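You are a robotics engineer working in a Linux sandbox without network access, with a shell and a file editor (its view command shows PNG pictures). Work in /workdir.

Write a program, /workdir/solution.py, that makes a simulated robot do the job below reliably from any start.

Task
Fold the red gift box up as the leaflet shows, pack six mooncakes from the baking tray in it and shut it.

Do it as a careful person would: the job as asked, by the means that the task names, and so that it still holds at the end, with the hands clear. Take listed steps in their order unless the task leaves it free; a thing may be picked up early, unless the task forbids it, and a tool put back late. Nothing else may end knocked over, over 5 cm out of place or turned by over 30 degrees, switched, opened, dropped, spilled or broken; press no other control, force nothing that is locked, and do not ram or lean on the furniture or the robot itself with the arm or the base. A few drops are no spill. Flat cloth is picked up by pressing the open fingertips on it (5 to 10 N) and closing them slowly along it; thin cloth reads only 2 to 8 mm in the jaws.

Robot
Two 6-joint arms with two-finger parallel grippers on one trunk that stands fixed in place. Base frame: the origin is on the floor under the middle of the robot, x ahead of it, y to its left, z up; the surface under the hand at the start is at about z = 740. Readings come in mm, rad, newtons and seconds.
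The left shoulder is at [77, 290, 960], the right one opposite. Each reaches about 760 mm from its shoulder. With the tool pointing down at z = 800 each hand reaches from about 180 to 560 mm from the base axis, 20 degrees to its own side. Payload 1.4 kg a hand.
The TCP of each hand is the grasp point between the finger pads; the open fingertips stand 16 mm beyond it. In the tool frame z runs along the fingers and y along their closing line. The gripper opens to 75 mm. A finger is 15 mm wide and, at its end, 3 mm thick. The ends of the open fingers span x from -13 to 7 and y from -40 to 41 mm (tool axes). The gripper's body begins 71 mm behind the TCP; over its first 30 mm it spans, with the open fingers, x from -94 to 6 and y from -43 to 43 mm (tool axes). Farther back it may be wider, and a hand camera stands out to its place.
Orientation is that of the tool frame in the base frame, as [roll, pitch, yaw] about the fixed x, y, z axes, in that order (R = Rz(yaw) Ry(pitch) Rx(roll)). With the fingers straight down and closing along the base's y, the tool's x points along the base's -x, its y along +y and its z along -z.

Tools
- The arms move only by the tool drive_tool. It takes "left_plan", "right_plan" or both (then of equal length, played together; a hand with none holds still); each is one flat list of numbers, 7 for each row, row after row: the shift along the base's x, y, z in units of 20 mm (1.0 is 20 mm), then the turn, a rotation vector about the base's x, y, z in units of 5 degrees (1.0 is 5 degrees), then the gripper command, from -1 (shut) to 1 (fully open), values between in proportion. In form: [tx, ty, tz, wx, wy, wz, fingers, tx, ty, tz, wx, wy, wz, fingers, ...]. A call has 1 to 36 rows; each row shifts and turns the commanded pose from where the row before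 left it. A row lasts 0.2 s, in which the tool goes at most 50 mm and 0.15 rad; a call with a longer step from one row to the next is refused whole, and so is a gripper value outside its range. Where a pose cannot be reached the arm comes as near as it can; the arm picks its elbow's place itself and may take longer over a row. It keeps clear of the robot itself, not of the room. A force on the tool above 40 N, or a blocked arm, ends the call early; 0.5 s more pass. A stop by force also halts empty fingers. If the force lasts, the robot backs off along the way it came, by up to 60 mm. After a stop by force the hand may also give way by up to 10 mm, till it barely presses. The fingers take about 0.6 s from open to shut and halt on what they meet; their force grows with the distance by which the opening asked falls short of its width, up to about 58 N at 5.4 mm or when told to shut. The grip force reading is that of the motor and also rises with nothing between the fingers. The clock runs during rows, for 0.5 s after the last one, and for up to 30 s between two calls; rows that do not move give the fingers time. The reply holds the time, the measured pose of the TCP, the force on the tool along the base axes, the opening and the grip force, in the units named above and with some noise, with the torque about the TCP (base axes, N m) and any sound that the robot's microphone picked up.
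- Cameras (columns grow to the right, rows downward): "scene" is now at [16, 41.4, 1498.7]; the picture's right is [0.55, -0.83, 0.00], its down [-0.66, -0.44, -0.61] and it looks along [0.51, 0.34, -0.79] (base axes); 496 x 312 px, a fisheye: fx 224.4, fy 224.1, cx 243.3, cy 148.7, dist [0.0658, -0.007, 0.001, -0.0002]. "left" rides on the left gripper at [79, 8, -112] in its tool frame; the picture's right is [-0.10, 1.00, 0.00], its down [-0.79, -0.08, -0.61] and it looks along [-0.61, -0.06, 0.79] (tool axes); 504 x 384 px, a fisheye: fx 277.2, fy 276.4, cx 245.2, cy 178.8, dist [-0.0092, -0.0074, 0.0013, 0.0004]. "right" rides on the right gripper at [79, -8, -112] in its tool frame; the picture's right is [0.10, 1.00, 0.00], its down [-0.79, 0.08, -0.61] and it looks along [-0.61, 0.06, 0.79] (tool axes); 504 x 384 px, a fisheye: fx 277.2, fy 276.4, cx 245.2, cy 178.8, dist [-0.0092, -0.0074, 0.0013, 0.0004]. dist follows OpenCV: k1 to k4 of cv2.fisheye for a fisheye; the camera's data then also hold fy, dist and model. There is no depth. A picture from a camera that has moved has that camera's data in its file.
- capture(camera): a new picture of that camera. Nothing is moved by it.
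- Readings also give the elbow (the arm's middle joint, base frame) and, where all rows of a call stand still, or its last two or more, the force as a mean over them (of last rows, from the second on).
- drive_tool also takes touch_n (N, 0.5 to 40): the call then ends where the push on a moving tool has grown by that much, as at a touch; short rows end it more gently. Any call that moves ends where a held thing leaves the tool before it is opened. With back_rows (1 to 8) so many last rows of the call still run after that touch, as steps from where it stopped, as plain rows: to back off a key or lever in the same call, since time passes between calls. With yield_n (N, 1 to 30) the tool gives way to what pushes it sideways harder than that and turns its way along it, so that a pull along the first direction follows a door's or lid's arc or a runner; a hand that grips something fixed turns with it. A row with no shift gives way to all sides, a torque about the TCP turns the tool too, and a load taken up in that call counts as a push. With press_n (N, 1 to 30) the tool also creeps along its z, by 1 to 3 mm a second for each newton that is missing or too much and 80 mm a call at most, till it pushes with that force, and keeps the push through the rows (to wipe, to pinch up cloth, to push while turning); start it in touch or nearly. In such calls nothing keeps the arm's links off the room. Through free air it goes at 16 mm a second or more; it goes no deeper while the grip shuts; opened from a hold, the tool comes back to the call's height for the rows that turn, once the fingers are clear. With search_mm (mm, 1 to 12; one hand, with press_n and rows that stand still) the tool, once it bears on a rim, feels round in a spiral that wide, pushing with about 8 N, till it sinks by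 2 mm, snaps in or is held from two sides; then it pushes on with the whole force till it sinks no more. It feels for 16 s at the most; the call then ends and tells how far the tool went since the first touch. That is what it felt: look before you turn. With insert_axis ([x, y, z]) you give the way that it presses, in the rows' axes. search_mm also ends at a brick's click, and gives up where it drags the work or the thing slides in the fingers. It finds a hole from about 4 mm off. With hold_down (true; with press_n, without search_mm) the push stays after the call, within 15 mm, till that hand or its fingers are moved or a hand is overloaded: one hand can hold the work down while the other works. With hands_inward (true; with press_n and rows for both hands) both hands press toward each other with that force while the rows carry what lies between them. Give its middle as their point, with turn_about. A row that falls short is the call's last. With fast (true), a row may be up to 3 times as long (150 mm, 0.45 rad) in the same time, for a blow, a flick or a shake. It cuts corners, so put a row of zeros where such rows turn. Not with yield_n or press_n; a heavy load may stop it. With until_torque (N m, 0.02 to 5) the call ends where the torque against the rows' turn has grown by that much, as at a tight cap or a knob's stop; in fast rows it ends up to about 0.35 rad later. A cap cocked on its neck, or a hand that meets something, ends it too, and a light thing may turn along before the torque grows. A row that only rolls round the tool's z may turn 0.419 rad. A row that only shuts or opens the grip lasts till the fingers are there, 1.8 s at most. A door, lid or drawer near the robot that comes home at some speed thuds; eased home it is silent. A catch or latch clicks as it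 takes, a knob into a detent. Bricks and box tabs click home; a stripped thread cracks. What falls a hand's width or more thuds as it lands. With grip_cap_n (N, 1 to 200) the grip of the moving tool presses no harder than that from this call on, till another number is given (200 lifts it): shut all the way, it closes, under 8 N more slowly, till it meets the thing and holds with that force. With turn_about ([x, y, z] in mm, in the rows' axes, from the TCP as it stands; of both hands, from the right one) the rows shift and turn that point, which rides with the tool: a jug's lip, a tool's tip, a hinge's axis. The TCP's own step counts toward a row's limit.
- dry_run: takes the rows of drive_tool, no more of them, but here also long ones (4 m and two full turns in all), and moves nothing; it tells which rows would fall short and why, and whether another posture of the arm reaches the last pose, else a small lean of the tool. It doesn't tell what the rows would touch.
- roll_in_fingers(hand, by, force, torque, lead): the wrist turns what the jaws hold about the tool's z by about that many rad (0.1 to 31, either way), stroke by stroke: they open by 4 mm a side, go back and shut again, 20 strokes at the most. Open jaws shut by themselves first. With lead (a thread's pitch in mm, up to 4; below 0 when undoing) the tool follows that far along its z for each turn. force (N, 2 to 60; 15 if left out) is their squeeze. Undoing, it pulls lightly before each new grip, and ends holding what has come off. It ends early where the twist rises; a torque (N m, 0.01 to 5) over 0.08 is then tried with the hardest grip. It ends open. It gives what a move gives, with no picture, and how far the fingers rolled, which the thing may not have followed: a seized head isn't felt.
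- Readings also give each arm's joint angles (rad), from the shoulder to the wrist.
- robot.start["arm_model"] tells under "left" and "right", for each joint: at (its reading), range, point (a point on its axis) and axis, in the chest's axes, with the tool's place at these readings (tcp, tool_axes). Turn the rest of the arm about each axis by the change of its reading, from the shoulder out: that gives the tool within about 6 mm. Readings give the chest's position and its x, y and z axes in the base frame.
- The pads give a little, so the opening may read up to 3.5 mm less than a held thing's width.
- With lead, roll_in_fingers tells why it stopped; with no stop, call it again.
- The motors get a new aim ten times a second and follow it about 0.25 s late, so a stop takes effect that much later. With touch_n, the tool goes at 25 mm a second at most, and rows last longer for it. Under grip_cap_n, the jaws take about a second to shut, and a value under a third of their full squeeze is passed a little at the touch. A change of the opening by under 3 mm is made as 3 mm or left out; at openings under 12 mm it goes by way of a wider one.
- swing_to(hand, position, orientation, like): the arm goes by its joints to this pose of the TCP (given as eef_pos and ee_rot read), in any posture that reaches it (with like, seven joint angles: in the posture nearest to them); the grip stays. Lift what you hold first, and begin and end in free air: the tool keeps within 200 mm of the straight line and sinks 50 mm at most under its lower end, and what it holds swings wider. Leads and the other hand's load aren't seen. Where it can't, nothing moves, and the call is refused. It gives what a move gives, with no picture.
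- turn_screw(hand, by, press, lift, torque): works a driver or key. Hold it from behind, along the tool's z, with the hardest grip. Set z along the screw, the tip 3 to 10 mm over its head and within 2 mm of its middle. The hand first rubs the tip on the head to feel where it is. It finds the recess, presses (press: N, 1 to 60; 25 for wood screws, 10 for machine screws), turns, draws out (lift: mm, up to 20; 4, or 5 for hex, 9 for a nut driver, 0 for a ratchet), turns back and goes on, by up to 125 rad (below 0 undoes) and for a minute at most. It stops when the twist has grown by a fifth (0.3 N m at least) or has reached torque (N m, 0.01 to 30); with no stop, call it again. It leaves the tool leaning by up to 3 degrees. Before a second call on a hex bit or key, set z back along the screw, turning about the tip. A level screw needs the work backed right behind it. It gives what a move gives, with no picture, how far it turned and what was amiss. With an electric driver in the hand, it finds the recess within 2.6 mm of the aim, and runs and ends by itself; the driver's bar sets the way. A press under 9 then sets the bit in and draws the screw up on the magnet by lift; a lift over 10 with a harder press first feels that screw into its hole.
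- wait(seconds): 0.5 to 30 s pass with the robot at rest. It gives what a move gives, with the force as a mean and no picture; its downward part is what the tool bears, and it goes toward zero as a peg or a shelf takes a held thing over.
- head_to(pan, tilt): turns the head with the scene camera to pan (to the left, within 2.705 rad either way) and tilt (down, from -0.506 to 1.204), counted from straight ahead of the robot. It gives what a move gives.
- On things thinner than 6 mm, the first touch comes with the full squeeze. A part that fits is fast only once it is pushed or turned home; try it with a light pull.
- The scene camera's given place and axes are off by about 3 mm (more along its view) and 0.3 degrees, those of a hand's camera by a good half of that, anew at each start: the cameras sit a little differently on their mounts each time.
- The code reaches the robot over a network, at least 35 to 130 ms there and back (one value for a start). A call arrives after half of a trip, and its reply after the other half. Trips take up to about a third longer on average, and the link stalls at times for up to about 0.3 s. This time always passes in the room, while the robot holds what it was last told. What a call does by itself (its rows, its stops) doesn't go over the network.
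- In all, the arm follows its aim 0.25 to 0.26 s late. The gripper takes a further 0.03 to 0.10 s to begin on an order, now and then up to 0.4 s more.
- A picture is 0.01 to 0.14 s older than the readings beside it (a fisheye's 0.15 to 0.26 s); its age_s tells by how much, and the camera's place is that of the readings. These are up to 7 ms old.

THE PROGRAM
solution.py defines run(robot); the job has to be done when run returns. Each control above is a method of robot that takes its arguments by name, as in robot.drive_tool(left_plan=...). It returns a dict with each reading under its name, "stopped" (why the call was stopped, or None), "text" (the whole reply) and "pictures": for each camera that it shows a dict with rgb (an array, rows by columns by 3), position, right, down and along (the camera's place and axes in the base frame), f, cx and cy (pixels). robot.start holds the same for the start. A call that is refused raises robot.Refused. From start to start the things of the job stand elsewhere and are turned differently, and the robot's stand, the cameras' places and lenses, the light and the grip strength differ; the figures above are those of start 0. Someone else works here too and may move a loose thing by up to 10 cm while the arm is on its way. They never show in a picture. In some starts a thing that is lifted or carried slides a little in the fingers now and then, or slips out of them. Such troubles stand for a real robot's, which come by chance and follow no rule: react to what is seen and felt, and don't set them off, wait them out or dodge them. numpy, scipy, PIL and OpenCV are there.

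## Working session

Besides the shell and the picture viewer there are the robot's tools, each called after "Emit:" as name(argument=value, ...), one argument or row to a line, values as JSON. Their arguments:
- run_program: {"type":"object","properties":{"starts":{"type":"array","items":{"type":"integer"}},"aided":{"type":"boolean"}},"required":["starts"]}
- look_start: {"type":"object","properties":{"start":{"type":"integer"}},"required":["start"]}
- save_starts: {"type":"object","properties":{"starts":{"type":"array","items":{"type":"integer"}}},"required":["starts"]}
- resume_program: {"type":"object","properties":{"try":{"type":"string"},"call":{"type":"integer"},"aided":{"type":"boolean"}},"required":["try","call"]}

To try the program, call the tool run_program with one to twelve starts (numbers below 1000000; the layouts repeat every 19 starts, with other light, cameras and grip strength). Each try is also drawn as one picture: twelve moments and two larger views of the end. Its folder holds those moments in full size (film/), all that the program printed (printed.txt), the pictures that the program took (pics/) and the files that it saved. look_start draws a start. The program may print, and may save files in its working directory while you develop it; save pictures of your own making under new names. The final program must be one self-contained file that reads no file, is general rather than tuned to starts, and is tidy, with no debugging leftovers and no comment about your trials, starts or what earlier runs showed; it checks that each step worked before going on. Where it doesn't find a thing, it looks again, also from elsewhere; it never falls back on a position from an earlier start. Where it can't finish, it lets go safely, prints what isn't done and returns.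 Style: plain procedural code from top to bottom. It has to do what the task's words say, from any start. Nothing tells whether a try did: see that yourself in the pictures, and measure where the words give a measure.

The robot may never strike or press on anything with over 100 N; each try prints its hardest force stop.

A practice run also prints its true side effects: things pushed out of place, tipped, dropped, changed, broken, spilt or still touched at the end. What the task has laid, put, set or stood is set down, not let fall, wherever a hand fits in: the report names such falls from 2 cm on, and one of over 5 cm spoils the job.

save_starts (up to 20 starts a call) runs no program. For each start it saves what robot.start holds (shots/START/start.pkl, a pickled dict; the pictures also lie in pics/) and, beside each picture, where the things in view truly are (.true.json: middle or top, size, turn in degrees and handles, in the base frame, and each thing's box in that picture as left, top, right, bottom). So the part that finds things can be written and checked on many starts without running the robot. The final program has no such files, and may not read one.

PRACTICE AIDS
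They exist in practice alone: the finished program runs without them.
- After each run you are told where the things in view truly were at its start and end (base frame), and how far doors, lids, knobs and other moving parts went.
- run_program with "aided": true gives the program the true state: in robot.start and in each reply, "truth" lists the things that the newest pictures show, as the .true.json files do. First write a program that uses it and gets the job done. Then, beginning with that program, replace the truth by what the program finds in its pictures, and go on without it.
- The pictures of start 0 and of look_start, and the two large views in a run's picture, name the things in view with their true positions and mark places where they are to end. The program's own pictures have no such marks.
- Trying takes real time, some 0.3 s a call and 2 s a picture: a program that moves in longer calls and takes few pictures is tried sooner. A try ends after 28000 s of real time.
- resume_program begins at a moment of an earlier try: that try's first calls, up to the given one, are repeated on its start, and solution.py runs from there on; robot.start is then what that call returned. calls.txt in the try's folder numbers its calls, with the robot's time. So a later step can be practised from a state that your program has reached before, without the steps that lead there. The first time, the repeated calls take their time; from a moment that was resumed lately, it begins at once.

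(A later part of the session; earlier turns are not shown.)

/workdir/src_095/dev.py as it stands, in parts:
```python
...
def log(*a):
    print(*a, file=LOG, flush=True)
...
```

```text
Broken off while rolling the front wall over the ears: a stroke was cut short.
Broken off while rolling the front wall over the ears: a stroke was cut short.
Broken off while pressing the tabs home: a stroke was cut short.

start 41: the program ran to its end; ended at 1510 s after 675 calls; force stops 1, the hardest at 41 N; side effects: none; picture: runs/095_start41/film.png
truly, at the start (base frame, mm): red gift box middle [357.0, 171.0, 741.0], turned -82.0 degrees; mooncake middle [305.0, -79.0, 756.0], turned 96.0 degrees; red gift box inside top [359.0, 171.0, 743.0], turned -82.0 degrees; mooncake middle [394.0, -149.0, 756.0], turned 147.0 degrees; mooncake middle [464.0, -61.0, 756.0], turned 164.0 degrees; mooncake middle [473.0, -140.0, 756.0], turned -179.0 degrees; mooncake middle [385.0, -70.0, 756.0], turned 130.0 degrees; mooncake middle [314.0, -158.0, 756.0], turned 113.0 degrees; red gift box right side middle [375.0, 46.0, 741.0], turned to 0.0 degrees (shut 90.0, open 0.0); red gift box right front ear middle [274.0, 31.0, 741.0], turned to -0.0 degrees (shut 90.0, open 0.0); red gift box front wall middle [257.0, 156.0, 741.0], turned to -0.0 degrees (shut 90.0, open 0.0); baking tray middle [389.0, -109.0, 746.0], turned -84.0 degrees; red gift box wall top middle [229.0, 152.0, 741.0], turned to -0.0 degrees (shut 90.0, open 0.0); red gift box inner wall middle [202.0, 148.0, 741.0], turned to -0.0 degrees (shut 90.0, open 0.0); red gift box right back ear middle [475.0, 61.0, 741.0], turned to 0.0 degrees (shut 90.0, open 0.0); red gift box back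 wall middle [457.0, 186.0, 741.0], turned to -0.0 degrees (shut 90.0, open 0.0)
truly, at the end (base frame, mm): red gift box inside top [386.0, 146.0, 743.0], turned -52.0 degrees; red gift box left side middle [323.0, 226.0, 766.0], turned to 90.1 degrees (shut 90.0, open 0.0); red gift box left lid wing middle [331.0, 222.0, 769.0], turned to 100.2 degrees (shut 90.0, open 0.0); baking tray middle [389.0, -111.0, 746.0], turned -84.0 degrees; red gift box lid middle [390.0, 149.0, 787.0], turned to 93.6 degrees (shut 90.0, open 0.0); red gift box back wall middle [446.0, 192.0, 766.0], turned to 89.1 degrees (shut 90.0, open 0.0); red gift box wall top middle [327.0, 100.0, 791.0], turned to 81.6 degrees (shut 90.0, open 0.0); yellow t-shirt middle [616.0, -312.0, 752.0], its own corners (two of the hem, then the upper outer ends) [[491.0, -241.0, 742.0], [504.0, -238.0, 752.0], [592.0, -322.0, 756.0], [597.0, -338.0, 745.0]], the middle of its top edge [518.0, -383.0, 749.0], 25% lying open; red gift box inner wall middle [330.0, 103.0, 767.0], turned to 97.5 degrees (shut 90.0, open 0.0); red gift box lid flap middle [333.0, 105.0, 764.0], turned to 86.4 degrees (shut 90.0, open 0.0); red gift box front wall middle [324.0, 98.0, 766.0], turned to 89.5 degrees (shut 90.0, open 0.0); red gift box right lid wing middle [445.0, 74.0, 769.0], turned to 101.6 degrees (shut 90.0, open 0.0); red gift box right side middle [447.0, 65.0, 766.0], turned to 89.6 degrees (shut 90.0, open 0.0)
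truly, parts that move: red gift box right side turns from 90 (shut) to 0 (open) degrees: 0 at the start, 0 to 146.2 on the way, 89.6 at the end; red gift box right front ear turns from 90 (shut) to 0 (open) degrees: -0 at the start, -27.9 to 146.3 on the way, 89.6 at the end; red gift box front wall turns from 90 (shut) to 0 (open) degrees: -0 at the start, -0 to 90.8 on the way, 89.5 at the end; red gift box wall top turns from 90 (shut) to 0 (open) degrees: -0 at the start, -0 to 98.4 on the way, 81.6 at the end; red gift box inner wall turns from 90 (shut) to 0 (open) degrees: -0 at the start, -0 to 109.4 on the way, 97.5 at the end; red gift box right back ear turns from 90 (shut) to 0 (open) degrees: 0 at the start, -27.9 to 151.7 on the way, 89.5 at the end; red gift box back wall turns from 90 (shut) to 0 (open) degrees: -0 at the start, -8.6 to 90.5 on the way, 89.1 at the end; red gift box left side turns from 90 (shut) to 0 (open) degrees: 0 at the start, 0 to 157.7 on the way, 90.1 at the end
Broken off while folding the right back ear in: a stroke was cut short.
Broken off while folding the right back ear in: a stroke was cut short.
Broken off while rolling the front wall over the ears: a stroke was cut short.

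start 43: the program ran to its end; ended at 1222 s after 548 calls; force stops 2, the hardest at 69 N; side effects: none; picture: runs/095_start43/film.png
truly, at the start (base frame, mm): red gift box middle [460.0, 163.0, 741.0], turned -63.0 degrees; mooncake middle [364.0, -188.0, 756.0], turned 105.0 degrees; red gift box inside top [461.0, 164.0, 743.0], turned -63.0 degrees; mooncake middle [366.0, -109.0, 756.0], turned 88.0 degrees; mooncake middle [526.0, -113.0, 756.0], turned 156.0 degrees; mooncake middle [446.0, -111.0, 756.0], turned 122.0 degrees; mooncake middle [444.0, -191.0, 756.0], turned 139.0 degrees; mooncake middle [524.0, -193.0, 756.0], turned 173.0 degrees; baking tray middle [445.0, -151.0, 746.0], turned -92.0 degrees; red gift box inner wall middle [320.0, 93.0, 741.0], turned to -0.0 degrees (shut 90.0, open 0.0); red gift box wall top middle [344.0, 106.0, 741.0], turned to -0.0 degrees (shut 90.0, open 0.0); red gift box right front ear middle [425.0, 5.0, 741.0], turned to -0.0 degrees (shut 90.0, open 0.0); red gift box front wall middle [369.0, 118.0, 741.0], turned to -0.0 degrees (shut 90.0, open 0.0); red gift box left front ear middle [312.0, 230.0, 741.0], turned to -0.0 degrees (shut 90.0, open 0.0); red gift box right side middle [516.0, 51.0, 741.0], turned to 0.0 degrees (shut 90.0, open 0.0); red gift box left side middle [403.0, 276.0, 741.0], turned to 0.0 degrees (shut 90.0, open 0.0)
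truly, at the end (base frame, mm): red gift box middle [419.0, 186.0, 742.0], turned -59.0 degrees; mooncake middle [364.0, -188.0, 756.0], turned 105.0 degrees; red gift box inside top [421.0, 187.0, 743.0], turned -59.0 degrees; mooncake middle [366.0, -109.0, 756.0], turned 88.0 degrees; mooncake middle [526.0, -113.0, 756.0], turned 156.0 degrees; mooncake middle [446.0, -111.0, 756.0], turned 122.0 degrees; mooncake middle [444.0, -191.0, 756.0], turned 139.0 degrees; mooncake middle [524.0, -193.0, 756.0], turned 173.0 degrees; red gift box left side middle [367.0, 273.0, 766.0], turned to 89.9 degrees (shut 90.0, open 0.0); red gift box left front ear middle [317.0, 209.0, 766.0], turned to 85.6 degrees (shut 90.0, open 0.0); red gift box left back ear middle [445.0, 288.0, 766.0], turned to 86.8 degrees (shut 90.0, open 0.0); baking tray middle [445.0, -151.0, 746.0], turned -92.0 degrees; red gift box left lid wing middle [531.0, 389.0, 742.0], turned to 1.3 degrees (shut 90.0, open 0.0); red gift box inner wall middle [313.0, 122.0, 781.0], turned to 50.4 degrees (shut 90.0, open 0.0); red gift box front wall middle [333.0, 134.0, 747.0], turned to 13.0 degrees (shut 90.0, open 0.0); red gift box wall top middle [311.0, 121.0, 755.0], turned to 36.6 degrees (shut 90.0, open 0.0)
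truly, parts that move: red gift box inner wall turns from 90 (shut) to 0 (open) degrees: -0 at the start, -0 to 110.7 on the way, 50.4 at the end; red gift box wall top turns from 90 (shut) to 0 (open) degrees: -0 at the start, -1.8 to 98.4 on the way, 36.6 at the end; red gift box right front ear turns from 90 (shut) to 0 (open) degrees: -0 at the start, -43 to 143.9 on the way, 82.2 at the end; red gift box front wall turns from 90 (shut) to 0 (open) degrees: -0 at the start, -0 to 90.7 on the way, 13 at the end; red gift box left front ear turns from 90 (shut) to 0 (open) degrees: -0 at the start, -47.3 to 150.3 on the way, 85.6 at the end; red gift box right side turns from 90 (shut) to 0 (open) degrees: 0 at the start, 0 to 150.3 on the way, 72.6 at the end; red gift box left side turns from 90 (shut) to 0 (open) degrees: 0 at the start, 0 to 151.4 on the way, 89.9 at the end; red gift box left back ear turns from 90 (shut) to 0 (open) degrees: 0 at the start, -47.3 to 152.8 on the way, 86.8 at the end
Broken off while rolling the front wall over the ears: a stroke was cut short.
Broken off while rolling the front wall over the ears: a stroke was cut short.
Broken off while rolling the front wall over the ears: a panel has moved.
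Broken off while rolling the front wall over the ears: a panel has moved.
Broken off while rolling the front wall over the ears: a panel has moved.

start 45: the program ran to its end; ended at 1569 s after 726 calls; force stops 0; side effects: none; picture: runs/095_start45/film.png
truly, at the start (base frame, mm): red gift box middle [279.0, 132.0, 741.0], turned -36.0 degrees; mooncake middle [444.0, -21.0, 756.0], turned 172.0 degrees; red gift box inside top [280.0, 133.0, 743.0], turned -36.0 degrees; mooncake middle [391.0, -81.0, 756.0], turned 138.0 degrees; mooncake middle [497.0, 38.0, 756.0], turned -154.0 degrees; mooncake middle [451.0, -134.0, 756.0], turned 155.0 degrees; mooncake middle [557.0, -15.0, 756.0], turned -137.0 degrees; mooncake middle [504.0, -74.0, 756.0], turned -171.0 degrees; red gift box back wall middle [338.0, 214.0, 741.0], turned to -0.0 degrees (shut 90.0, open 0.0); red gift box lid middle [394.0, 292.0, 741.0], turned to 0.0 degrees (shut 90.0, open 0.0); red gift box right back ear middle [440.0, 140.0, 741.0], turned to 0.0 degrees (shut 90.0, open 0.0); red gift box right front ear middle [322.0, -25.0, 741.0], turned to -0.0 degrees (shut 90.0, open 0.0); red gift box right side middle [382.0, 58.0, 741.0], turned to 0.0 degrees (shut 90.0, open 0.0); red gift box left back ear middle [235.0, 287.0, 741.0], turned to 0.0 degrees (shut 90.0, open 0.0); red gift box right lid wing middle [490.0, 227.0, 741.0], turned to 0.0 degrees (shut 90.0, open 0.0); red gift box left side middle [176.0, 205.0, 741.0], turned to 0.0 degrees (shut 90.0, open 0.0)
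truly, at the end (base frame, mm): red gift box middle [368.0, 164.0, 741.0], turned -56.0 degrees; red gift box inside top [370.0, 165.0, 743.0], turned -56.0 degrees; red gift box left side middle [311.0, 249.0, 766.0], turned to 89.6 degrees (shut 90.0, open 0.0); red gift box left lid wing middle [319.0, 244.0, 769.0], turned to 99.8 degrees (shut 90.0, open 0.0); red gift box left back ear middle [387.0, 267.0, 766.0], turned to 89.5 degrees (shut 90.0, open 0.0); gift box leaflet middle [239.0, 638.0, 873.0], turned -49.0 degrees; red gift box lid middle [373.0, 168.0, 787.0], turned to 93.9 degrees (shut 90.0, open 0.0); red gift box back wall middle [432.0, 208.0, 766.0], turned to 88.7 degrees (shut 90.0, open 0.0); red gift box wall top middle [307.0, 123.0, 791.0], turned to 82.6 degrees (shut 90.0, open 0.0); red gift box inner wall middle [310.0, 125.0, 767.0], turned to 96.5 degrees (shut 90.0, open 0.0); red gift box lid flap middle [314.0, 128.0, 764.0], turned to 86.0 degrees (shut 90.0, open 0.0); red gift box front wall middle [305.0, 121.0, 766.0], turned to 89.5 degrees (shut 90.0, open 0.0); red gift box right lid wing middle [424.0, 89.0, 769.0], turned to 100.2 degrees (shut 90.0, open 0.0); baking tray middle [474.0, -48.0, 746.0], turned -42.0 degrees; red gift box right side middle [425.0, 80.0, 766.0], turned to 89.6 degrees (shut 90.0, open 0.0)
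truly, parts that move: red gift box back wall turns from 90 (shut) to 0 (open) degrees: -0 at the start, -7.7 to 89.9 on the way, 88.7 at the end; red gift box lid turns from 90 (shut) to 0 (open) degrees: 0 at the start, 0 to 93.9 on the way, 93.9 at the end; red gift box right back ear turns from 90 (shut) to 0 (open) degrees: 0 at the start, -27.9 to 149.8 on the way, 89.5 at the end; red gift box right front ear turns from 90 (shut) to 0 (open) degrees: -0 at the start, -28 to 150.4 on the way, 89.6 at the end; red gift box right side turns from 90 (shut) to 0 (open) degrees: 0 at the start, 0 to 146.8 on the way, 89.6 at the end; red gift box left back ear turns from 90 (shut) to 0 (open) degrees: 0 at the start, -44 to 152.4 on the way, 89.5 at the end; red gift box right lid wing turns from 90 (shut) to 0 (open) degrees: 0 at the start, 0 to 170.3 on the way, 100.2 at the end; red gift box left side turns from 90 (shut) to 0 (open) degrees: 0 at the start, 0 to 150.5 on the way, 89.6 at the end
Broken off while folding the right back ear in: a stroke was cut short.
Broken off while packing mooncake 6: a stroke was cut short.

start 46: the program ran to its end; ended at 1604 s after 738 calls; force stops 0; side effects: none; picture: runs/095_start46/film.png
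truly, at the start (base frame, mm): red gift box middle [344.0, 203.0, 741.0], turned -60.0 degrees; mooncake middle [429.0, -20.0, 756.0], turned 57.0 degrees; red gift box inside top [345.0, 204.0, 743.0], turned -60.0 degrees; mooncake middle [490.0, 32.0, 756.0], turned 40.0 degrees; mooncake middle [542.0, -29.0, 756.0], turned 74.0 degrees; mooncake middle [533.0, -142.0, 756.0], turned 125.0 degrees; mooncake middle [481.0, -81.0, 756.0], turned 91.0 degrees; mooncake middle [594.0, -90.0, 756.0], turned 108.0 degrees; red gift box back wall middle [432.0, 254.0, 741.0], turned to -0.0 degrees (shut 90.0, open 0.0); red gift box right side middle [407.0, 94.0, 741.0], turned to 0.0 degrees (shut 90.0, open 0.0); red gift box right back ear middle [494.0, 144.0, 741.0], turned to 0.0 degrees (shut 90.0, open 0.0); red gift box front wall middle [256.0, 153.0, 741.0], turned to -0.0 degrees (shut 90.0, open 0.0); red gift box left side middle [281.0, 313.0, 741.0], turned to 0.0 degrees (shut 90.0, open 0.0); red gift box left back ear middle [369.0, 363.0, 741.0], turned to 0.0 degrees (shut 90.0, open 0.0); red gift box lid middle [515.0, 301.0, 741.0], turned to 0.0 degrees (shut 90.0, open 0.0); red gift box wall top middle [232.0, 139.0, 741.0], turned to -0.0 degrees (shut 90.0, open 0.0)
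truly, at the end (base frame, mm): red gift box inside top [348.0, 155.0, 743.0], turned -44.0 degrees; gift box leaflet middle [225.0, 648.0, 873.0], turned -42.0 degrees; red gift box left side middle [274.0, 225.0, 766.0], turned to 89.6 degrees (shut 90.0, open 0.0); red gift box back wall middle [401.0, 209.0, 766.0], turned to 89.8 degrees (shut 90.0, open 0.0); red gift box lid middle [351.0, 158.0, 787.0], turned to 92.9 degrees (shut 90.0, open 0.0); red gift box wall top middle [296.0, 101.0, 791.0], turned to 86.9 degrees (shut 90.0, open 0.0); red gift box lid flap middle [301.0, 107.0, 764.0], turned to 87.2 degrees (shut 90.0, open 0.0); red gift box inner wall middle [299.0, 104.0, 767.0], turned to 92.3 degrees (shut 90.0, open 0.0); red gift box front wall middle [294.0, 99.0, 766.0], turned to 89.4 degrees (shut 90.0, open 0.0); red gift box right lid wing middle [416.0, 91.0, 769.0], turned to 100.9 degrees (shut 90.0, open 0.0); baking tray middle [511.0, -55.0, 746.0], turned -140.0 degrees; red gift box right side middle [420.0, 83.0, 766.0], turned to 89.5 degrees (shut 90.0, open 0.0)
truly, parts that move: red gift box back wall turns from 90 (shut) to 0 (open) degrees: -0 at the start, -5.6 to 90.5 on the way, 89.8 at the end; red gift box right side turns from 90 (shut) to 0 (open) degrees: 0 at the start, 0 to 143.8 on the way, 89.5 at the end; red gift box right back ear turns from 90 (shut) to 0 (open) degrees: 0 at the start, -21.3 to 147.5 on the way, 89.6 at the end; red gift box front wall turns from 90 (shut) to 0 (open) degrees: -0 at the start, -0 to 90.7 on the way, 89.4 at the end; red gift box left side turns from 90 (shut) to 0 (open) degrees: 0 at the start, 0 to 149.8 on the way, 89.6 at the end; red gift box left back ear turns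 from 90 (shut) to 0 (open) degrees: 0 at the start, -41.2 to 153.2 on the way, 89.6 at the end; red gift box lid turns from 90 (shut) to 0 (open) degrees: 0 at the start, -0.9 to 92.9 on the way, 92.9 at the end; red gift box wall top turns from 90 (shut) to 0 (open) degrees: -0 at the start, -0 to 97.8 on the way, 86.9 at the end
Broken off while folding the right back ear in: a stroke was cut short.
Broken off while packing mooncake 6: a stroke was cut short.

start 47: the program ran to its end; ended at 1777 s after 811 calls; force stops 0; side effects: none; picture: runs/095_start47/film.png
truly, at the start (base frame, mm): red gift box middle [385.0, 110.0, 741.0], turned -25.0 degrees; mooncake middle [613.0, -220.0, 756.0], turned -133.0 degrees; red gift box inside top [386.0, 112.0, 743.0], turned -25.0 degrees; mooncake middle [668.0, -162.0, 756.0], turned -116.0 degrees; mooncake middle [555.0, -166.0, 756.0], turned -99.0 degrees; mooncake middle [497.0, -111.0, 756.0], turned -65.0 degrees; mooncake middle [552.0, -52.0, 756.0], turned -48.0 degrees; mooncake middle [610.0, -107.0, 756.0], turned -82.0 degrees; red gift box left side middle [271.0, 164.0, 741.0], turned to 0.0 degrees (shut 90.0, open 0.0); red gift box left front ear middle [227.0, 71.0, 741.0], turned to -0.0 degrees (shut 90.0, open 0.0); red gift box front wall middle [342.0, 19.0, 741.0], turned to -0.0 degrees (shut 90.0, open 0.0); red gift box wall top middle [330.0, -6.0, 741.0], turned to -0.0 degrees (shut 90.0, open 0.0); red gift box left back ear middle [314.0, 255.0, 741.0], turned to 0.0 degrees (shut 90.0, open 0.0); red gift box back wall middle [428.0, 202.0, 741.0], turned to -0.0 degrees (shut 90.0, open 0.0); red gift box inner wall middle [318.0, -31.0, 741.0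], turned to -0.0 degrees (shut 90.0, open 0.0); red gift box right side middle [499.0, 57.0, 741.0], turned to 0.0 degrees (shut 90.0, open 0.0)
truly, at the end (base frame, mm): red gift box inside top [374.0, 137.0, 743.0], turned -53.0 degrees; gift box leaflet middle [246.0, 591.0, 873.0], turned -46.0 degrees; red gift box left side middle [312.0, 217.0, 766.0], turned to 91.1 degrees (shut 90.0, open 0.0); red gift box lid middle [378.0, 140.0, 787.0], turned to 95.0 degrees (shut 90.0, open 0.0); red gift box back wall middle [435.0, 182.0, 766.0], turned to 87.6 degrees (shut 90.0, open 0.0); red gift box wall top middle [314.0, 92.0, 791.0], turned to 87.1 degrees (shut 90.0, open 0.0); red gift box lid flap middle [320.0, 97.0, 764.0], turned to 84.7 degrees (shut 90.0, open 0.0); red gift box inner wall middle [317.0, 94.0, 767.0], turned to 92.0 degrees (shut 90.0, open 0.0); red gift box front wall middle [311.0, 90.0, 766.0], turned to 89.4 degrees (shut 90.0, open 0.0); baking tray middle [583.0, -138.0, 746.0], turned 47.0 degrees; red gift box right lid wing middle [432.0, 64.0, 769.0], turned to 101.1 degrees (shut 90.0, open 0.0); red gift box right side middle [433.0, 55.0, 766.0], turned to 90.0 degrees (shut 90.0, open 0.0)
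truly, parts that move: red gift box left side turns from 90 (shut) to 0 (open) degrees: 0 at the start, 0 to 144 on the way, 91.1 at the end; red gift box left front ear turns from 90 (shut) to 0 (open) degrees: -0 at the start, -22 to 146.6 on the way, 89.6 at the end; red gift box front wall turns from 90 (shut) to 0 (open) degrees: -0 at the start, -0 to 90.7 on the way, 89.4 at the end; red gift box wall top turns from 90 (shut) to 0 (open) degrees: -0 at the start, -0 to 98.3 on the way, 87.1 at the end; red gift box left back ear turns from 90 (shut) to 0 (open) degrees: 0 at the start, -22 to 156 on the way, 89.5 at the end; red gift box back wall turns from 90 (shut) to 0 (open) degrees: -0 at the start, -8 to 90.5 on the way, 87.6 at the end; red gift box inner wall turns from 90 (shut) to 0 (open) degrees: -0 at the start, -0 to 109.6 on the way, 92 at the end; red gift box right side turns from 90 (shut) to 0 (open) degrees: 0 at the start, 0 to 151.5 on the way, 90 at the end
Broken off while starting the right side: the arm cannot follow.
Broken off while folding the right back ear in: a stroke was cut short.
Broken off while folding the right back ear in: a stroke was cut short.
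Broken off while folding the right back ear in: a stroke was cut short.
Broken off while folding the right back ear in: a stroke was cut short.
Broken off while starting the right wing: a panel has moved.

start 53: the program ran to its end; ended at 1458 s after 667 calls; force stops 0; side effects: none; picture: runs/095_start53/film.png
truly, at the start (base frame, mm): red gift box middle [295.0, 119.0, 741.0], turned -39.0 degrees; mooncake middle [490.0, -47.0, 756.0], turned 32.0 degrees; red gift box inside top [296.0, 120.0, 743.0], turned -39.0 degrees; mooncake middle [508.0, -225.0, 756.0], turned 117.0 degrees; mooncake middle [423.0, -89.0, 756.0], turned 49.0 degrees; mooncake middle [465.0, -157.0, 756.0], turned 83.0 degrees; mooncake middle [576.0, -182.0, 756.0], turned 100.0 degrees; mooncake middle [533.0, -114.0, 756.0], turned 66.0 degrees; red gift box right side middle [393.0, 39.0, 741.0], turned to 0.0 degrees (shut 90.0, open 0.0); red gift box front wall middle [231.0, 40.0, 741.0], turned to -0.0 degrees (shut 90.0, open 0.0); red gift box right front ear middle [328.0, -40.0, 741.0], turned to -0.0 degrees (shut 90.0, open 0.0); red gift box back wall middle [359.0, 197.0, 741.0], turned to -0.0 degrees (shut 90.0, open 0.0); red gift box wall top middle [214.0, 18.0, 741.0], turned to -0.0 degrees (shut 90.0, open 0.0); red gift box right back ear middle [456.0, 117.0, 741.0], turned to 0.0 degrees (shut 90.0, open 0.0); red gift box inner wall middle [196.0, -3.0, 741.0], turned to -0.0 degrees (shut 90.0, open 0.0); baking tray middle [499.0, -136.0, 746.0], turned -148.0 degrees
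truly, at the end (base frame, mm): red gift box middle [435.0, 183.0, 742.0], turned -58.0 degrees; mooncake middle [491.0, -47.0, 756.0], turned 32.0 degrees; red gift box inside top [437.0, 184.0, 743.0], turned -58.0 degrees; mooncake middle [508.0, -225.0, 756.0], turned 117.0 degrees; mooncake middle [423.0, -90.0, 756.0], turned 49.0 degrees; mooncake middle [466.0, -157.0, 756.0], turned 83.0 degrees; mooncake middle [576.0, -182.0, 756.0], turned 100.0 degrees; mooncake middle [533.0, -115.0, 756.0], turned 66.0 degrees; red gift box left side middle [381.0, 270.0, 766.0], turned to 88.1 degrees (shut 90.0, open 0.0); red gift box left back ear middle [459.0, 286.0, 767.0], turned to 86.5 degrees (shut 90.0, open 0.0); red gift box left front ear middle [332.0, 205.0, 767.0], turned to 85.4 degrees (shut 90.0, open 0.0); gift box leaflet middle [347.0, 662.0, 873.0], turned -41.0 degrees; red gift box left lid wing middle [544.0, 388.0, 742.0], turned to 1.2 degrees (shut 90.0, open 0.0); red gift box inner wall middle [330.0, 118.0, 781.0], turned to 45.8 degrees (shut 90.0, open 0.0); baking tray middle [499.0, -136.0, 746.0], turned -148.0 degrees; red gift box front wall middle [350.0, 130.0, 747.0], turned to 12.6 degrees (shut 90.0, open 0.0)
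truly, parts that move: red gift box right side turns from 90 (shut) to 0 (open) degrees: 0 at the start, 0 to 140.3 on the way, 67.6 at the end; red gift box front wall turns from 90 (shut) to 0 (open) degrees: -0 at the start, -0 to 91 on the way, 12.6 at the end; red gift box right front ear turns from 90 (shut) to 0 (open) degrees: -0 at the start, -12.1 to 141.6 on the way, 80.8 at the end; red gift box back wall turns from 90 (shut) to 0 (open) degrees: -0 at the start, -1.3 to 10.9 on the way, 0 at the end; red gift box wall top turns from 90 (shut) to 0 (open) degrees: -0 at the start, -0.7 to 98.5 on the way, 42 at the end; red gift box right back ear turns from 90 (shut) to 0 (open) degrees: 0 at the start, -12 to 154.4 on the way, 87 at the end; red gift box inner wall turns from 90 (shut) to 0 (open) degrees: -0 at the start, -0 to 111.1 on the way, 45.8 at the end; red gift box left lid wing turns from 90 (shut) to 0 (open) degrees: 0 at the start, 0 to 1.4 on the way, 1.2 at the end
Broken off while folding the left side up: a panel has moved.
Broken off while rolling the front wall over the ears: a stroke was cut short.
Broken off while rolling the front wall over the ears: a stroke was cut short.
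Broken off while rolling the front wall over the ears: a panel has moved.

start 54: the program ran to its end; ended at 1528 s after 703 calls; force stops 2, the hardest at 45 N; side effects: none; picture: runs/095_start54/film.png
truly, at the start (base frame, mm): red gift box middle [284.0, 142.0, 741.0], turned -50.0 degrees; mooncake middle [490.0, -178.0, 756.0], turned 152.0 degrees; red gift box inside top [285.0, 143.0, 743.0], turned -50.0 degrees; mooncake middle [546.0, -122.0, 756.0], turned -174.0 degrees; mooncake middle [547.0, -9.0, 756.0], turned -157.0 degrees; mooncake middle [433.0, -121.0, 756.0], turned 135.0 degrees; mooncake middle [603.0, -65.0, 756.0], turned -140.0 degrees; mooncake middle [490.0, -65.0, 756.0], turned 169.0 degrees; red gift box back wall middle [362.0, 207.0, 741.0], turned to -0.0 degrees (shut 90.0, open 0.0); red gift box right side middle [364.0, 45.0, 741.0], turned to 0.0 degrees (shut 90.0, open 0.0); red gift box front wall middle [206.0, 78.0, 741.0], turned to -0.0 degrees (shut 90.0, open 0.0); red gift box right back ear middle [442.0, 109.0, 741.0], turned to 0.0 degrees (shut 90.0, open 0.0); red gift box wall top middle [184.0, 60.0, 741.0], turned to -0.0 degrees (shut 90.0, open 0.0); red gift box right front ear middle [285.0, -20.0, 741.0], turned to -0.0 degrees (shut 90.0, open 0.0); red gift box left side middle [203.0, 239.0, 741.0], turned to 0.0 degrees (shut 90.0, open 0.0); red gift box inner wall middle [163.0, 42.0, 741.0], turned to -0.0 degrees (shut 90.0, open 0.0)
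truly, at the end (base frame, mm): red gift box inside top [383.0, 152.0, 743.0], turned -53.0 degrees; red gift box left side middle [320.0, 231.0, 766.0], turned to 90.3 degrees (shut 90.0, open 0.0); gift box leaflet middle [303.0, 655.0, 873.0], turned -51.0 degrees; red gift box lid middle [385.0, 154.0, 787.0], turned to 93.0 degrees (shut 90.0, open 0.0); red gift box back wall middle [442.0, 197.0, 766.0], turned to 89.6 degrees (shut 90.0, open 0.0); red gift box wall top middle [323.0, 106.0, 791.0], turned to 80.7 degrees (shut 90.0, open 0.0); red gift box inner wall middle [326.0, 108.0, 768.0], turned to 98.4 degrees (shut 90.0, open 0.0); red gift box lid flap middle [329.0, 111.0, 764.0], turned to 87.1 degrees (shut 90.0, open 0.0); red gift box front wall middle [320.0, 104.0, 766.0], turned to 89.5 degrees (shut 90.0, open 0.0); baking tray middle [519.0, -94.0, 746.0], turned -45.0 degrees; red gift box right lid wing middle [440.0, 78.0, 769.0], turned to 100.6 degrees (shut 90.0, open 0.0); red gift box right side middle [443.0, 70.0, 766.0], turned to 89.5 degrees (shut 90.0, open 0.0)
truly, parts that move: red gift box back wall turns from 90 (shut) to 0 (open) degrees: -0 at the start, -4.4 to 90.5 on the way, 89.6 at the end; red gift box right side turns from 90 (shut) to 0 (open) degrees: 0 at the start, 0 to 147.3 on the way, 89.5 at the end; red gift box front wall turns from 90 (shut) to 0 (open) degrees: -0 at the start, -0 to 90.9 on the way, 89.5 at the end; red gift box right back ear turns from 90 (shut) to 0 (open) degrees: 0 at the start, -14.3 to 151.8 on the way, 89.6 at the end; red gift box wall top turns from 90 (shut) to 0 (open) degrees: -0 at the start, -0 to 98.5 on the way, 80.7 at the end; red gift box right front ear turns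 from 90 (shut) to 0 (open) degrees: -0 at the start, -30.3 to 142 on the way, 89.6 at the end; red gift box left side turns from 90 (shut) to 0 (open) degrees: 0 at the start, 0 to 144 on the way, 90.3 at the end; red gift box inner wall turns from 90 (shut) to 0 (open) degrees: -0 at the start, -0 to 103.8 on the way, 98.4 at the end
Broken off while folding the right back ear in: a stroke was cut short.
Broken off while rolling the front wall over the ears: a stroke was cut short.
Broken off while folding the left wing: a stroke was cut short.
Broken off while packing mooncake 1: a stroke was cut short.
```

```bash
cd /workdir; cat > tmp/roll.sh <<'E'
#!/bin/bash
n=$(grep -n "===== rolling" runs/$1/log.txt | sed -n "${2:-1}p" | cut -d: -f1)
sed -n "$((n+1)),\$p" runs/$1/log.txt | awk '/=====/{exit} {print}' | grep -E " t=|PLAN|TROUBLE|HEARD|RECALL" | sed -E 's/ +/ /g; s/\.[0-9]([] ])/\1/g; s/\. / /g; s/\.\]/]/g; s/ t=[0-9]+//; s/box=\[[^]]*\]//; s/, 90, 90, 90, 90//; s/\[ /[/g; s/ tip / /' | cut -c1-150
E
chmod +x tmp/roll.sh; for s in 43 53; do ./s.sh 095_start$s | tail -12 | cut -c1-130; done; tmp/roll.sh 095_start43 | tail -32
```

```text
#228 flfei | lfe=86 
#255 frfei | rfe=82 
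#282 sfw mv | front=29 
#303 rfwoe | ls=90 rfe=87 front=52 inner=59 top=54 ~top=69/54 ~inner=41/59
#343 rfwoe !swcs@381 un un | front=43 top=45 ~top=60/45 ~inner=41/59
#393 rfwoe !swcs@419 un un | front=49 ~top=61/44 ~inner=39/59
#431 rfwoe | rfe=82 front=36 inner=30 top=20 ~front=47/36 ~top=1/20 ~inner=2/29
#468 rfwoe !phm@473 |  ~front=34/25 ~inner=11/30
#475 rfwoe !phm@483 |  ~top=45/20 ~inner=-0/30
#488 rfwoe !phm@496 |  
#501 rfwoe un un | rs=73 front=13 inner=50 top=37 
FAILED
#263 flfei mv | lfe=85 
#300 frfei | rfe=81 
#328 sfw | rs=84 front=25 
#340 rfwoe mv | ls=88 front=52 inner=59 top=56 
#391 rfwoe !swcs@421 un un |  
#433 rfwoe !swcs@460 un un |  
#472 rfwoe | rs=79 front=44 inner=7 top=32 ~top=-1/32 ~rfe=90/81
#523 rfwoe !phm@534 | front=27 
#539 rfwoe un | rs=68 front=13 inner=44 top=43 
#581 rfwoe un |  
#626 rfwoe |  
FAILED
#310 l [-9 102 17] e [0 1 -0] [] F [0 -0 2] gap 2 58 |  ls=90 rfe=82 
#311 l [-9 103 18] e [1 1 0] [90] F [-0 1 11] gap 2 59 |  ls=90 rfe=82 
#312 r [-187 -41 85] e [3 0 2] [] F [-0 -1 0] gap 14 0 |  ls=90 rfe=82 
#315 r [-178 -17 33] e [-0 -0 2] [31, 0, 0] F [-4 -0 0] gap 13 0 |  ls=90 inner=1 top=1 front=30 rfe=82 
#316 r [-163 -17 54 ] e [-1 1 1] [46, 0, 0] F [-5 -0 1] gap 13 0 |  ls=90 inner=2 top=2 lfe=87 front=44 rfe=84 
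#317 r [-132 -17 74] e [7 2 4] [61, 0, 0] F [-7 -2 -0] gap 13 0 |  ls=90 inner=4 top=5 lfe=88 front=62 rfe=86 
#318 r [-113 -17 81 ] e [2 4 2] [75, 0, 0] F [-8 -1 -0] gap 13 0 |  ls=90 inner=5 top=6 lfe=89 front=72 rfe=87 
#319 r [-84 -22 86] e [5 8 3] [90, 0, 0] F [-5 -0 0] gap 13 0 |  ls=90 inner=5 top=6 lfe=90 front=88 rfe=89 rs=86 
#320 r [-77 -26 85] e [0 7 3] [90, 15, 0] F [-7 -0 -0] gap 13 0 |  ls=90 inner=7 top=9 lfe=90 front=90 rfe=90 rs=86 
#321 r [-79 -27 84] e [-2 7 5] [90, 30, 0] F [-4 0 3] gap 26 0 |  ls=90 inner=10 top=12 lfe=90 front=91 rfe=90 rs=86 
#322 r [-77 -28 81] e [-1 7 6] [90, 45, 0] F [-6 0 4] gap 37 0 |  ls=90 inner=13 top=22 lfe=91 front=91 rfe=91 rs=86 
#323 r [-76 -28 80] e [-0 7 5] [90, 45, 0] F [-3 2 6 ] gap 37 0 |  ls=90 inner=13 top=25 lfe=91 front=91 rfe=91 rs=86 
#324 r [-72 -28 71] e [3 7 2] [90, 60, 0] F [-7 1 5] gap 50 0 |  ls=90 inner=13 top=46 front=91 lfe=91 rfe=93 rs=86 
#325 r [-71 -28 65] e [7 6 4] [90, 75, 0] F [-0 2 4] gap 62 0 |  ls=90 top=61 inner=13 front=91 rfe=94 lfe=92 rs=86 
#326 r [-59 -29 44] e [9 -0 -0] [] F [-2 -0 4] gap 62 0 |  ls=90 top=92 inner=10 front=90 rfe=91 lfe=92 
#327 r [-54 -29 40] e [3 -1 -3] [] F [-10 -1 6 ] gap 38 4 |  ls=90 top=98 inner=14 front=90 rfe=90 lfe=90 
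#328 r [-54 -29 38 ] e [2 -1 2 ] [] F [3 1 7] gap 38 0 |  ls=90 top=98 inner=19 front=90 rfe=90 lfe=90 
#329 r [-54 -29 34] e [3 -1 -1] [] F [-0 1 7] gap 38 0 |  ls=90 top=98 inner=24 front=90 rfe=90 lfe=90 
#330 r [-54 -31 26] e [3 -2 -9] [] F [2 1 5] gap 38 1 |  ls=90 inner=35 top=98 front=90 rfe=90 lfe=90 
#331 r [-60 -31 24] e [-3 -3 -11] [] F [-2 1 7] gap 25 3 |  ls=90 inner=53 top=98 front=90 rfe=90 lfe=90 
#332 r [-60 -29 13] e [6 -1 1] [90, 84, 60] F [-0 -2 12] gap 26 7 |  ls=90 inner=58 front=90 rfe=90 top=98 lfe=90 rs=90 
#333 r [-67 -30 13] e [-0 -2 1] [90, 84, 60] F [-1 -1 13] gap 8 43 |  ls=90 front=90 inner=111 rfe=90 top=69 lfe=90 rs=90 
#334 r [-73 -30 6] e [-2 -3 -5] [90, 84, 60] F [0 0 11] gap 21 0 |  ls=90 front=89 inner=103 rfe=90 top=71 lfe=90 rs=90 
#335 r [-72 -29 16] e [0 -1 -8] [90, 84, 96] F [2 -0 -1] gap 24 1 |  ls=92 front=89 inner=95 rfe=90 top=73 lfe=90 rs=90 
#336 r [-72 -28 21 ] e [0 -0 -4 ] [90, 84, 96] F [-0 0 0] gap 14 10 |  ls=92 inner=100 front=90 top=72 rfe=90 lfe=90 rs=90 
#337 r [-72 -27 61] e [0 0 -6] [90, 84, 96] F [-1 -0 -0] gap 26 0 |  ls=90 inner=59 top=56 rfe=87 front=52 lfe=87 rs=90 
#338 r [-70 -26 67] e [2 1 -0] [90, 84, 96] F [1 0 -0] gap 4 0 |  ls=90 inner=59 top=56 rfe=87 front=52 lfe=87 rs=90 
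#339 r [-68 -27 55] e [4 0 1] [90, 84, 96] F [1 -0 22] gap 4 0 |  ls=90 inner=68 top=54 rfe=89 front=54 lfe=89 rs=90 
#341 r [-73 -29 78] e [-0 -1 -6] [90, 84, 96] F [2 -0 -2] gap 4 0 |  ls=90 inner=59 top=54 lfe=87 rfe=87 front=52 rs=90 
#342 l [-12 100 100] e [1 1 -2] [] F [-0 0 -1] gap 49 0 |  inner=59 top=54 rfe=87 front=52 ls=90 lfe=87 rs=90 
#344 r [-342 -362 245] e [1 0 1] [] F [1 -1 2 ] gap 75 0 |  ls=90 lfe=87 inner=59 top=54 front=52 rfe=87 
#345 l [25 269 245] e [-0 2 1 ] [] F [-0 -1 -1] gap 75 0 |  ls=90 lfe=87 inner=59 top=54 front=52 
```

```bash
cd /workdir; for s in 38 39 40 41 43 45 46 47 53 54; do echo -n "$s $(date -r runs/095_start$s/calls.txt +%H:%M) "; done; echo; ls -l --time-style=+%H:%M runs/095_start38 | awk '{print $6}' | sort | sed -n '2p;$p'; tmp/roll.sh 095_start53 | tail -19 | head -15 | sed -E 's/(lfe|rfe|ls)=(89|9[01]) //g'; for s in 38 39 45 46 47; do echo "-- $s"; tmp/roll.sh 095_start$s | grep -E "90, 84|HEARD" | head -7 | sed -E 's/(lfe|rfe|ls|rs)=(89|9[01]) //g'; done
```

```text
38 00:00 39 00:00 40 00:00 41 00:00 43 00:00 45 00:00 46 00:00 47 00:00 53 00:00 54 00:00 
00:00
09:37
#374 r [-65 -29 41] e [1 -1 -3] [] F [-0 0 6] gap 62 0 |  top=95 inner=16 front=90 rs=90 
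#375 r [-52 -31 33] e [2 -3 -10] [] F [-6 0 4] gap 39 4 |  top=98 inner=22 front=90 rs=90 
#376 r [-53 -31 32] e [1 -3 -3] [] F [-4 -0 7] gap 39 3 |  top=98 inner=23 front=90 rs=90 
#377 r [-58 -31 32] e [-3 -2 -3] [] F [-0 0 -0] gap 26 6 stopped in row 2 (right hand): the held thing left the tool; the commanded pose is now the me
#378 l [-11 101 15] e [-1 1 -2] [90] F [-0 1 10] gap 2 51 |  top=98 inner=38 front=90 rs=90 
#378 r [-58 -31 32] e [-3 -3 -3] [] F [-4 -0 9] gap 26 5 |  top=98 inner=38 front=90 rs=90 
#379 r [-60 -33 10] e [5 -5 -1] [90, 84, 60] F [-1 -0 13] gap 26 5 |  inner=58 front=90 top=98 rs=90 
#380 r [-60 -32 11] e [5 -4 -3] [] F [-1 -1 -2] gap 26 4 |  inner=59 front=90 top=98 rs=90 
#381 r [-67 -33 12] e [-0 -5 -2] [] F [0 -1 -0] gap 8 51 |  inner=111 front=90 top=69 rs=88 
#382 r [-68 -31 13] e [3 -4 -1] [] F [1 -0 -0] gap 22 0 |  inner=91 front=88 top=73 rs=88 
#383 r [-65 -30 18] e [7 -2 -6] [90, 84, 96] F [2 1 -2] gap 25 0 |  inner=84 front=88 top=73 rs=88 
#384 r [-70 -30 18] e [2 -2 -6] [90, 84, 96] F [3 0 -0] gap 14 8 |  ls=92 inner=96 front=89 top=75 rs=88 
#385 r [-76 -32 58] e [-3 -4 -9] [90, 84, 96] F [0 -1 -2] gap 25 0 |  inner=59 top=56 rfe=85 front=56 lfe=88 rs=87 
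#386 r [-76 -31 58] e [-3 -3 -9] [90, 84, 96] F [0 -0 -1] gap 3 0 |  inner=58 top=56 rfe=84 front=52 lfe=88 rs=86 
#387 r [-72 -28 54 ] e [0 -0 -0 ] [90, 84, 96] F [-2 -1 21] gap 3 0 |  inner=64 top=57 rfe=88 front=52 lfe=88 rs=91 
-- 38
#313 r [-60 -31 8] e [6 -3 -3] [90, 84, 60] F [-0 -0 12] gap 26 6 |  inner=59 front=90 top=98 
#317 r [-69 -28 27] e [3 -0 2] [90, 84, 96] F [1 1 -0] gap 26 0 |  top=70 inner=108 front=90 
#318 r [-72 -31 26] e [0 -3 1] [90, 84, 96] F [3 1 -0] gap 9 22 |  top=70 inner=108 front=90 
#319 r [-72 -30 66 ] e [0 -2 -2 ] [90, 84, 96] F [-0 -0 -1] gap 26 0 |  top=70 inner=108 front=90 
#320 r [-72 -30 66] e [0 -2 -1] [90, 84, 96] F [1 1 -0] gap 4 0 |  top=70 inner=108 front=90 
#321 r [-73 -28 55] e [0 -0 1] [90, 84, 96] F [1 1 21] gap 4 0 |  top=70 inner=107 front=90 
#323 r [-74 -32 75] e [-1 -4 -9] [90, 84, 96] F [1 -0 -2] gap 4 0 |  top=70 inner=107 front=90 
-- 39
#330 r [-60 -29 11] e [6 -1 -0] [90, 84, 60] F [-0 0 12 ] gap 26 6 |  inner=58 front=90 top=98 
#334 r [-79 -30 13] e [-6 -2 -11] [90, 84, 96] F [2 1 -0] gap 26 0 |  front=90 inner=108 top=70 
#335 r [-74 -28 21] e [-1 -0 -3] [90, 84, 96] F [3 1 -0] gap 8 20 |  inner=110 front=90 top=70 
HEARD 336 click, click
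#336 r [-74 -28 67] e [-1 -0 -0] [90, 84, 96] F [9 1 0] gap 25 0 |  top=81 inner=98 front=90 ['heard: click, click']
#337 r [-74 -28 68] e [-1 -0 0] [90, 84, 96] F [1 0 -1 ] gap 3 0 |  top=81 inner=98 front=90 
#338 r [-72 -29 57] e [0 -1 3] [90, 84, 96] F [-3 -1 20] gap 3 0 |  top=81 inner=98 front=90 
-- 45
#348 r [-57 -28 11] e [8 -0 -0] [90, 84, 60] F [0 -0 0] gap 26 3 stopped in row 3 (right hand): the held thing left the tool; the commanded pose is no
#349 r [-57 -27 9] e [9 0 -2] [90, 84, 60] F [5 0 12 ] gap 27 5 |  inner=59 front=90 top=98 
#353 r [-78 -27 19] e [-5 0 -5] [90, 84, 96] F [-0 -0 -0] gap 26 0 |  front=90 inner=108 top=70 
#354 r [-74 -25 23] e [-1 2 -1] [90, 84, 96] F [0 0 0] gap 9 11 |  inner=110 front=90 top=70 
HEARD 355 click, click
#355 r [-77 -25 62] e [-4 2 -5] [90, 84, 96] F [-1 -0 -2] gap 26 0 |  top=83 inner=96 front=90 ['heard: click, click']
#356 r [-77 -25 62] e [-4 2 -5] [90, 84, 96] F [-0 -0 -0] gap 4 0 |  top=83 inner=96 front=90 
-- 46
#371 r [-61 -28 8] e [5 0 -3] [90, 84, 60] F [6 1 13] gap 26 6 |  inner=59 front=90 top=98 
#375 r [-75 -29 22 ] e [-2 -1 -3 ] [90, 84, 96] F [5 1 -1] gap 26 0 |  front=90 inner=108 top=70 rs=88 
#376 r [-74 -28 23] e [-1 -0 -1] [90, 84, 96] F [-0 0 -0] gap 9 21 |  inner=110 top=70 front=90 rs=88 
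HEARD 377 click, click
#377 r [-78 -30 65] e [-5 -2 -2] [90, 84, 96] F [-7 -1 -1] gap 25 0 |  top=80 inner=98 front=90 ['heard: click, click']
#378 r [-77 -29 66] e [-4 -1 -1] [90, 84, 96] F [2 -0 -0] gap 3 0 |  top=80 inner=98 front=90 
#379 r [-77 -28 54] e [-4 -0 0] [90, 84, 96] F [-1 -0 21] gap 3 0 |  top=86 inner=93 front=90 
-- 47
#473 r [-59 -29 12 ] e [7 -1 -0 ] [90, 84, 60] F [1 1 11] gap 26 5 |  inner=58 front=90 top=98 
#477 r [-74 -29 18] e [-1 -1 -6] [90, 84, 96] F [1 -0 -1] gap 26 0 |  front=90 inner=108 top=70 
#478 r [-73 -29 21] e [-0 -1 -3] [90, 84, 96] F [0 -0 -0] gap 9 12 |  inner=110 front=90 top=70 
HEARD 479 click, click
#479 r [-72 -29 63 ] e [1 -1 -5 ] [90, 84, 96] F [-0 0 -2] gap 25 0 |  top=82 inner=98 front=90 ['heard: click, click']
#480 r [-71 -29 62] e [1 -1 -5] [90, 84, 96] F [-0 0 -0] gap 3 0 |  top=82 inner=98 front=90 
#481 r [-72 -29 55] e [0 -1 1] [90, 84, 96] F [-1 -0 23] gap 3 0 |  top=87 inner=92 front=90 
```

```bash
cd /workdir; for s in 40 41 54; do echo "-- $s"; tmp/roll.sh 095_start$s | grep -E "90, 84|HEARD|TROUBLE" | head -9 | sed -E 's/(lfe|rfe|ls|rs)=(89|9[01]) //g'; ./s.sh 095_start$s | grep -E "rfwoe|pth" | cut -c1-120; done; grep -h "PLAN.*lock" runs/095_start*/log.txt | cut -c1-60
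```

```text
-- 40
#438 r [-57 -27 10] e [9 0 -1] [90, 84, 60] F [5 0 14] gap 26 8 |  inner=58 front=90 top=98 
#442 r [-67 -27 16] e [5 0 -8] [90, 84, 96] F [5 1 -2] gap 25 0 |  inner=87 front=88 top=72 
#443 r [-70 -27 17] e [2 0 -7] [90, 84, 96] F [4 2 0] gap 14 10 |  inner=97 front=90 top=73 
#444 r [-77 -30 55] e [-4 -2 -12] [90, 84, 96] F [-1 -1 -2] gap 26 0 |  inner=60 top=57 rfe=88 front=58 lfe=88 
#445 r [-75 -29 62] e [-2 -1 -5] [90, 84, 96] F [3 0 0] gap 4 0 |  inner=60 top=57 rfe=87 front=52 lfe=88 
#446 r [-73 -28 54] e [-0 -0 0] [90, 84, 96] F [0 1 20] gap 4 0 |  inner=63 top=58 rfe=88 front=52 lfe=88 
#448 r [-76 -29 76] e [-3 -1 -8] [90, 84, 96] F [-6 -2 -0] gap 4 0 |  inner=60 top=57 lfe=88 rfe=87 front=52 
#405 rfwoe | ls=86 rfe=87 front=52 inner=60 top=56 
#450 rfwoe !swcs@479 un un | ls=90 
#491 rfwoe un un |  
#535 rfwoe !swcs@561 un un |  
#573 rfwoe | lfe=90 front=90 inner=108 top=70 ~top=89/70
#608 pth click, click !swcs@617 | inner=97 top=82 
-- 41
#358 r [-59 -31 10 ] e [6 -3 -2 ] [90, 84, 60] F [-2 -0 0] gap 27 2 stopped in row 3 (right hand): the held thing left the tool; the commanded pose is
#359 r [-60 -29 9] e [5 -1 -2] [90, 84, 60] F [0 -0 10] gap 27 4 |  inner=59 front=90 top=98 
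#363 r [-79 -29 17] e [-6 -1 -7] [90, 84, 96] F [3 1 -0] gap 26 0 |  front=90 inner=108 top=70 
#364 r [-76 -29 19 ] e [-3 -1 -6 ] [90, 84, 96] F [2 0 -0] gap 9 7 |  inner=109 front=90 top=71 
HEARD 365 click, click
#365 r [-75 -31 6] e [-2 -3 -61] [90, 84, 96] F [-0 -0 0] gap 9 8 stopped in row 6 (right hand): the force on the tool passed its limit at 41 N (the r
TROUBLE a stroke was cut short
#318 rfwoe mv click, click !swcs@365 un un | ls=90 lfe=90 rfe=90 front=90 top=82 inner=98 
-- 54
#341 r [-57 -28 12] e [9 -0 0] [90, 84, 60] F [3 -0 13] gap 26 9 |  inner=58 front=90 top=98 
#342 r [-66 -29 11] e [-0 -1 -0] [90, 84, 60] F [1 -0 14] gap 8 49 |  front=90 inner=104 top=77 
#343 r [-76 -29 7] e [-4 -2 -4] [90, 84, 60] F [-4 -1 1] gap 18 0 stopped in row 1 (right hand): the force on the tool passed its limit at 45 N (the r
TROUBLE a stroke was cut short
#302 rfwoe mv !swcs@343 un un | ls=90 lfe=90 rfe=90 front=90 top=79 inner=100 
#355 pth click, click |  ~top=90/81 ~inner=89/98
PLAN    0 lock r  z[ 0.1  0.2 -1. ]x[ 0.  -1.  -0.2] hold ('
PLAN    0 lock r  z[-0.   0.4 -0.9]x[ 0.  -0.9 -0.4] hold ('
PLAN    0 lock r  z[ 0.   0.4 -0.9]x[-0.  -0.9 -0.4] hold ('
PLAN    0 lock r  z[ 0.   0.4 -0.9]x[-0.  -0.9 -0.4] hold ('
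PLAN    0 lock l  z[ 0.  -0.4 -0.9]x[ 0.   0.9 -0.4] hold ('
PLAN    0 lock r  z[ 0.1  0.4 -0.9]x[ 0.  -0.9 -0.4] hold ('
PLAN    0 lock l  z[ 0.1 -0.4 -0.9]x[ 0.   0.9 -0.4] hold ('
PLAN    0 lock r  z[ 0.   0.2 -1. ]x[0.  1.  0.2] hold ('lef
PLAN    0 lock r  z[-0.   0.4 -0.9]x[ 0.  -0.9 -0.4] hold ('
PLAN    0 lock r  z[ 0.1  0.2 -1. ]x[ 0.  -1.  -0.2] hold ('
PLAN    0 lock r  z[ 0.1  0.2 -1. ]x[ 0.  -1.  -0.2] hold ('
PLAN    0 lock r  z[ 0.1  0.2 -1. ]x[ 0.  -1.  -0.2] hold ('
PLAN    0 lock r  z[ 0.1  0.2 -1. ]x[ 0.  -1.  -0.2] hold ('
PLAN    0 lock r  z[ 0.1  0.2 -1. ]x[ 0.  -1.  -0.2] hold ('
PLAN    0 lock r  z[ 0.1  0.4 -0.9]x[ 0.  -0.9 -0.4] hold ('
PLAN    0 lock r  z[ 0.1  0.4 -0.9]x[ 0.  -0.9 -0.4] hold ('
PLAN    0 lock r  z[ 0.   0.4 -0.9]x[-0.  -0.9 -0.4] hold ('
PLAN    0 lock r  z[-0.   0.4 -0.9]x[ 0.  -0.9 -0.4] hold ('
PLAN    0 lock r  z[ 0.   0.2 -1. ]x[0.  1.  0.2] hold ('lef
PLAN    0 lock r  z[ 0.   0.2 -1. ]x[0.  1.  0.2] hold ('lef
PLAN    0 lock r  z[ 0.1  0.2 -1. ]x[ 0.  -1.  -0.2] hold ('
PLAN    0 lock r  z[ 0.1  0.2 -1. ]x[ 0.  -1.  -0.2] hold ('
PLAN    0 lock r  z[ 0.1  0.2 -1. ]x[ 0.  -1.  -0.2] hold ('
PLAN    0 lock r  z[ 0.1  0.2 -1. ]x[ 0.  -1.  -0.2] hold ('
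PLAN    0 lock r  z[ 0.1  0.2 -1. ]x[ 0.  -1.  -0.2] hold ('
PLAN    0 lock r  z[ 0.1  0.4 -0.9]x[ 0.  -0.9 -0.4] hold ('
PLAN    0 lock r  z[ 0.1  0.4 -0.9]x[ 0.  -0.9 -0.4] hold ('
PLAN    0 lock r  z[ 0.   0.2 -1. ]x[-0.   1.   0.2] hold ('
```

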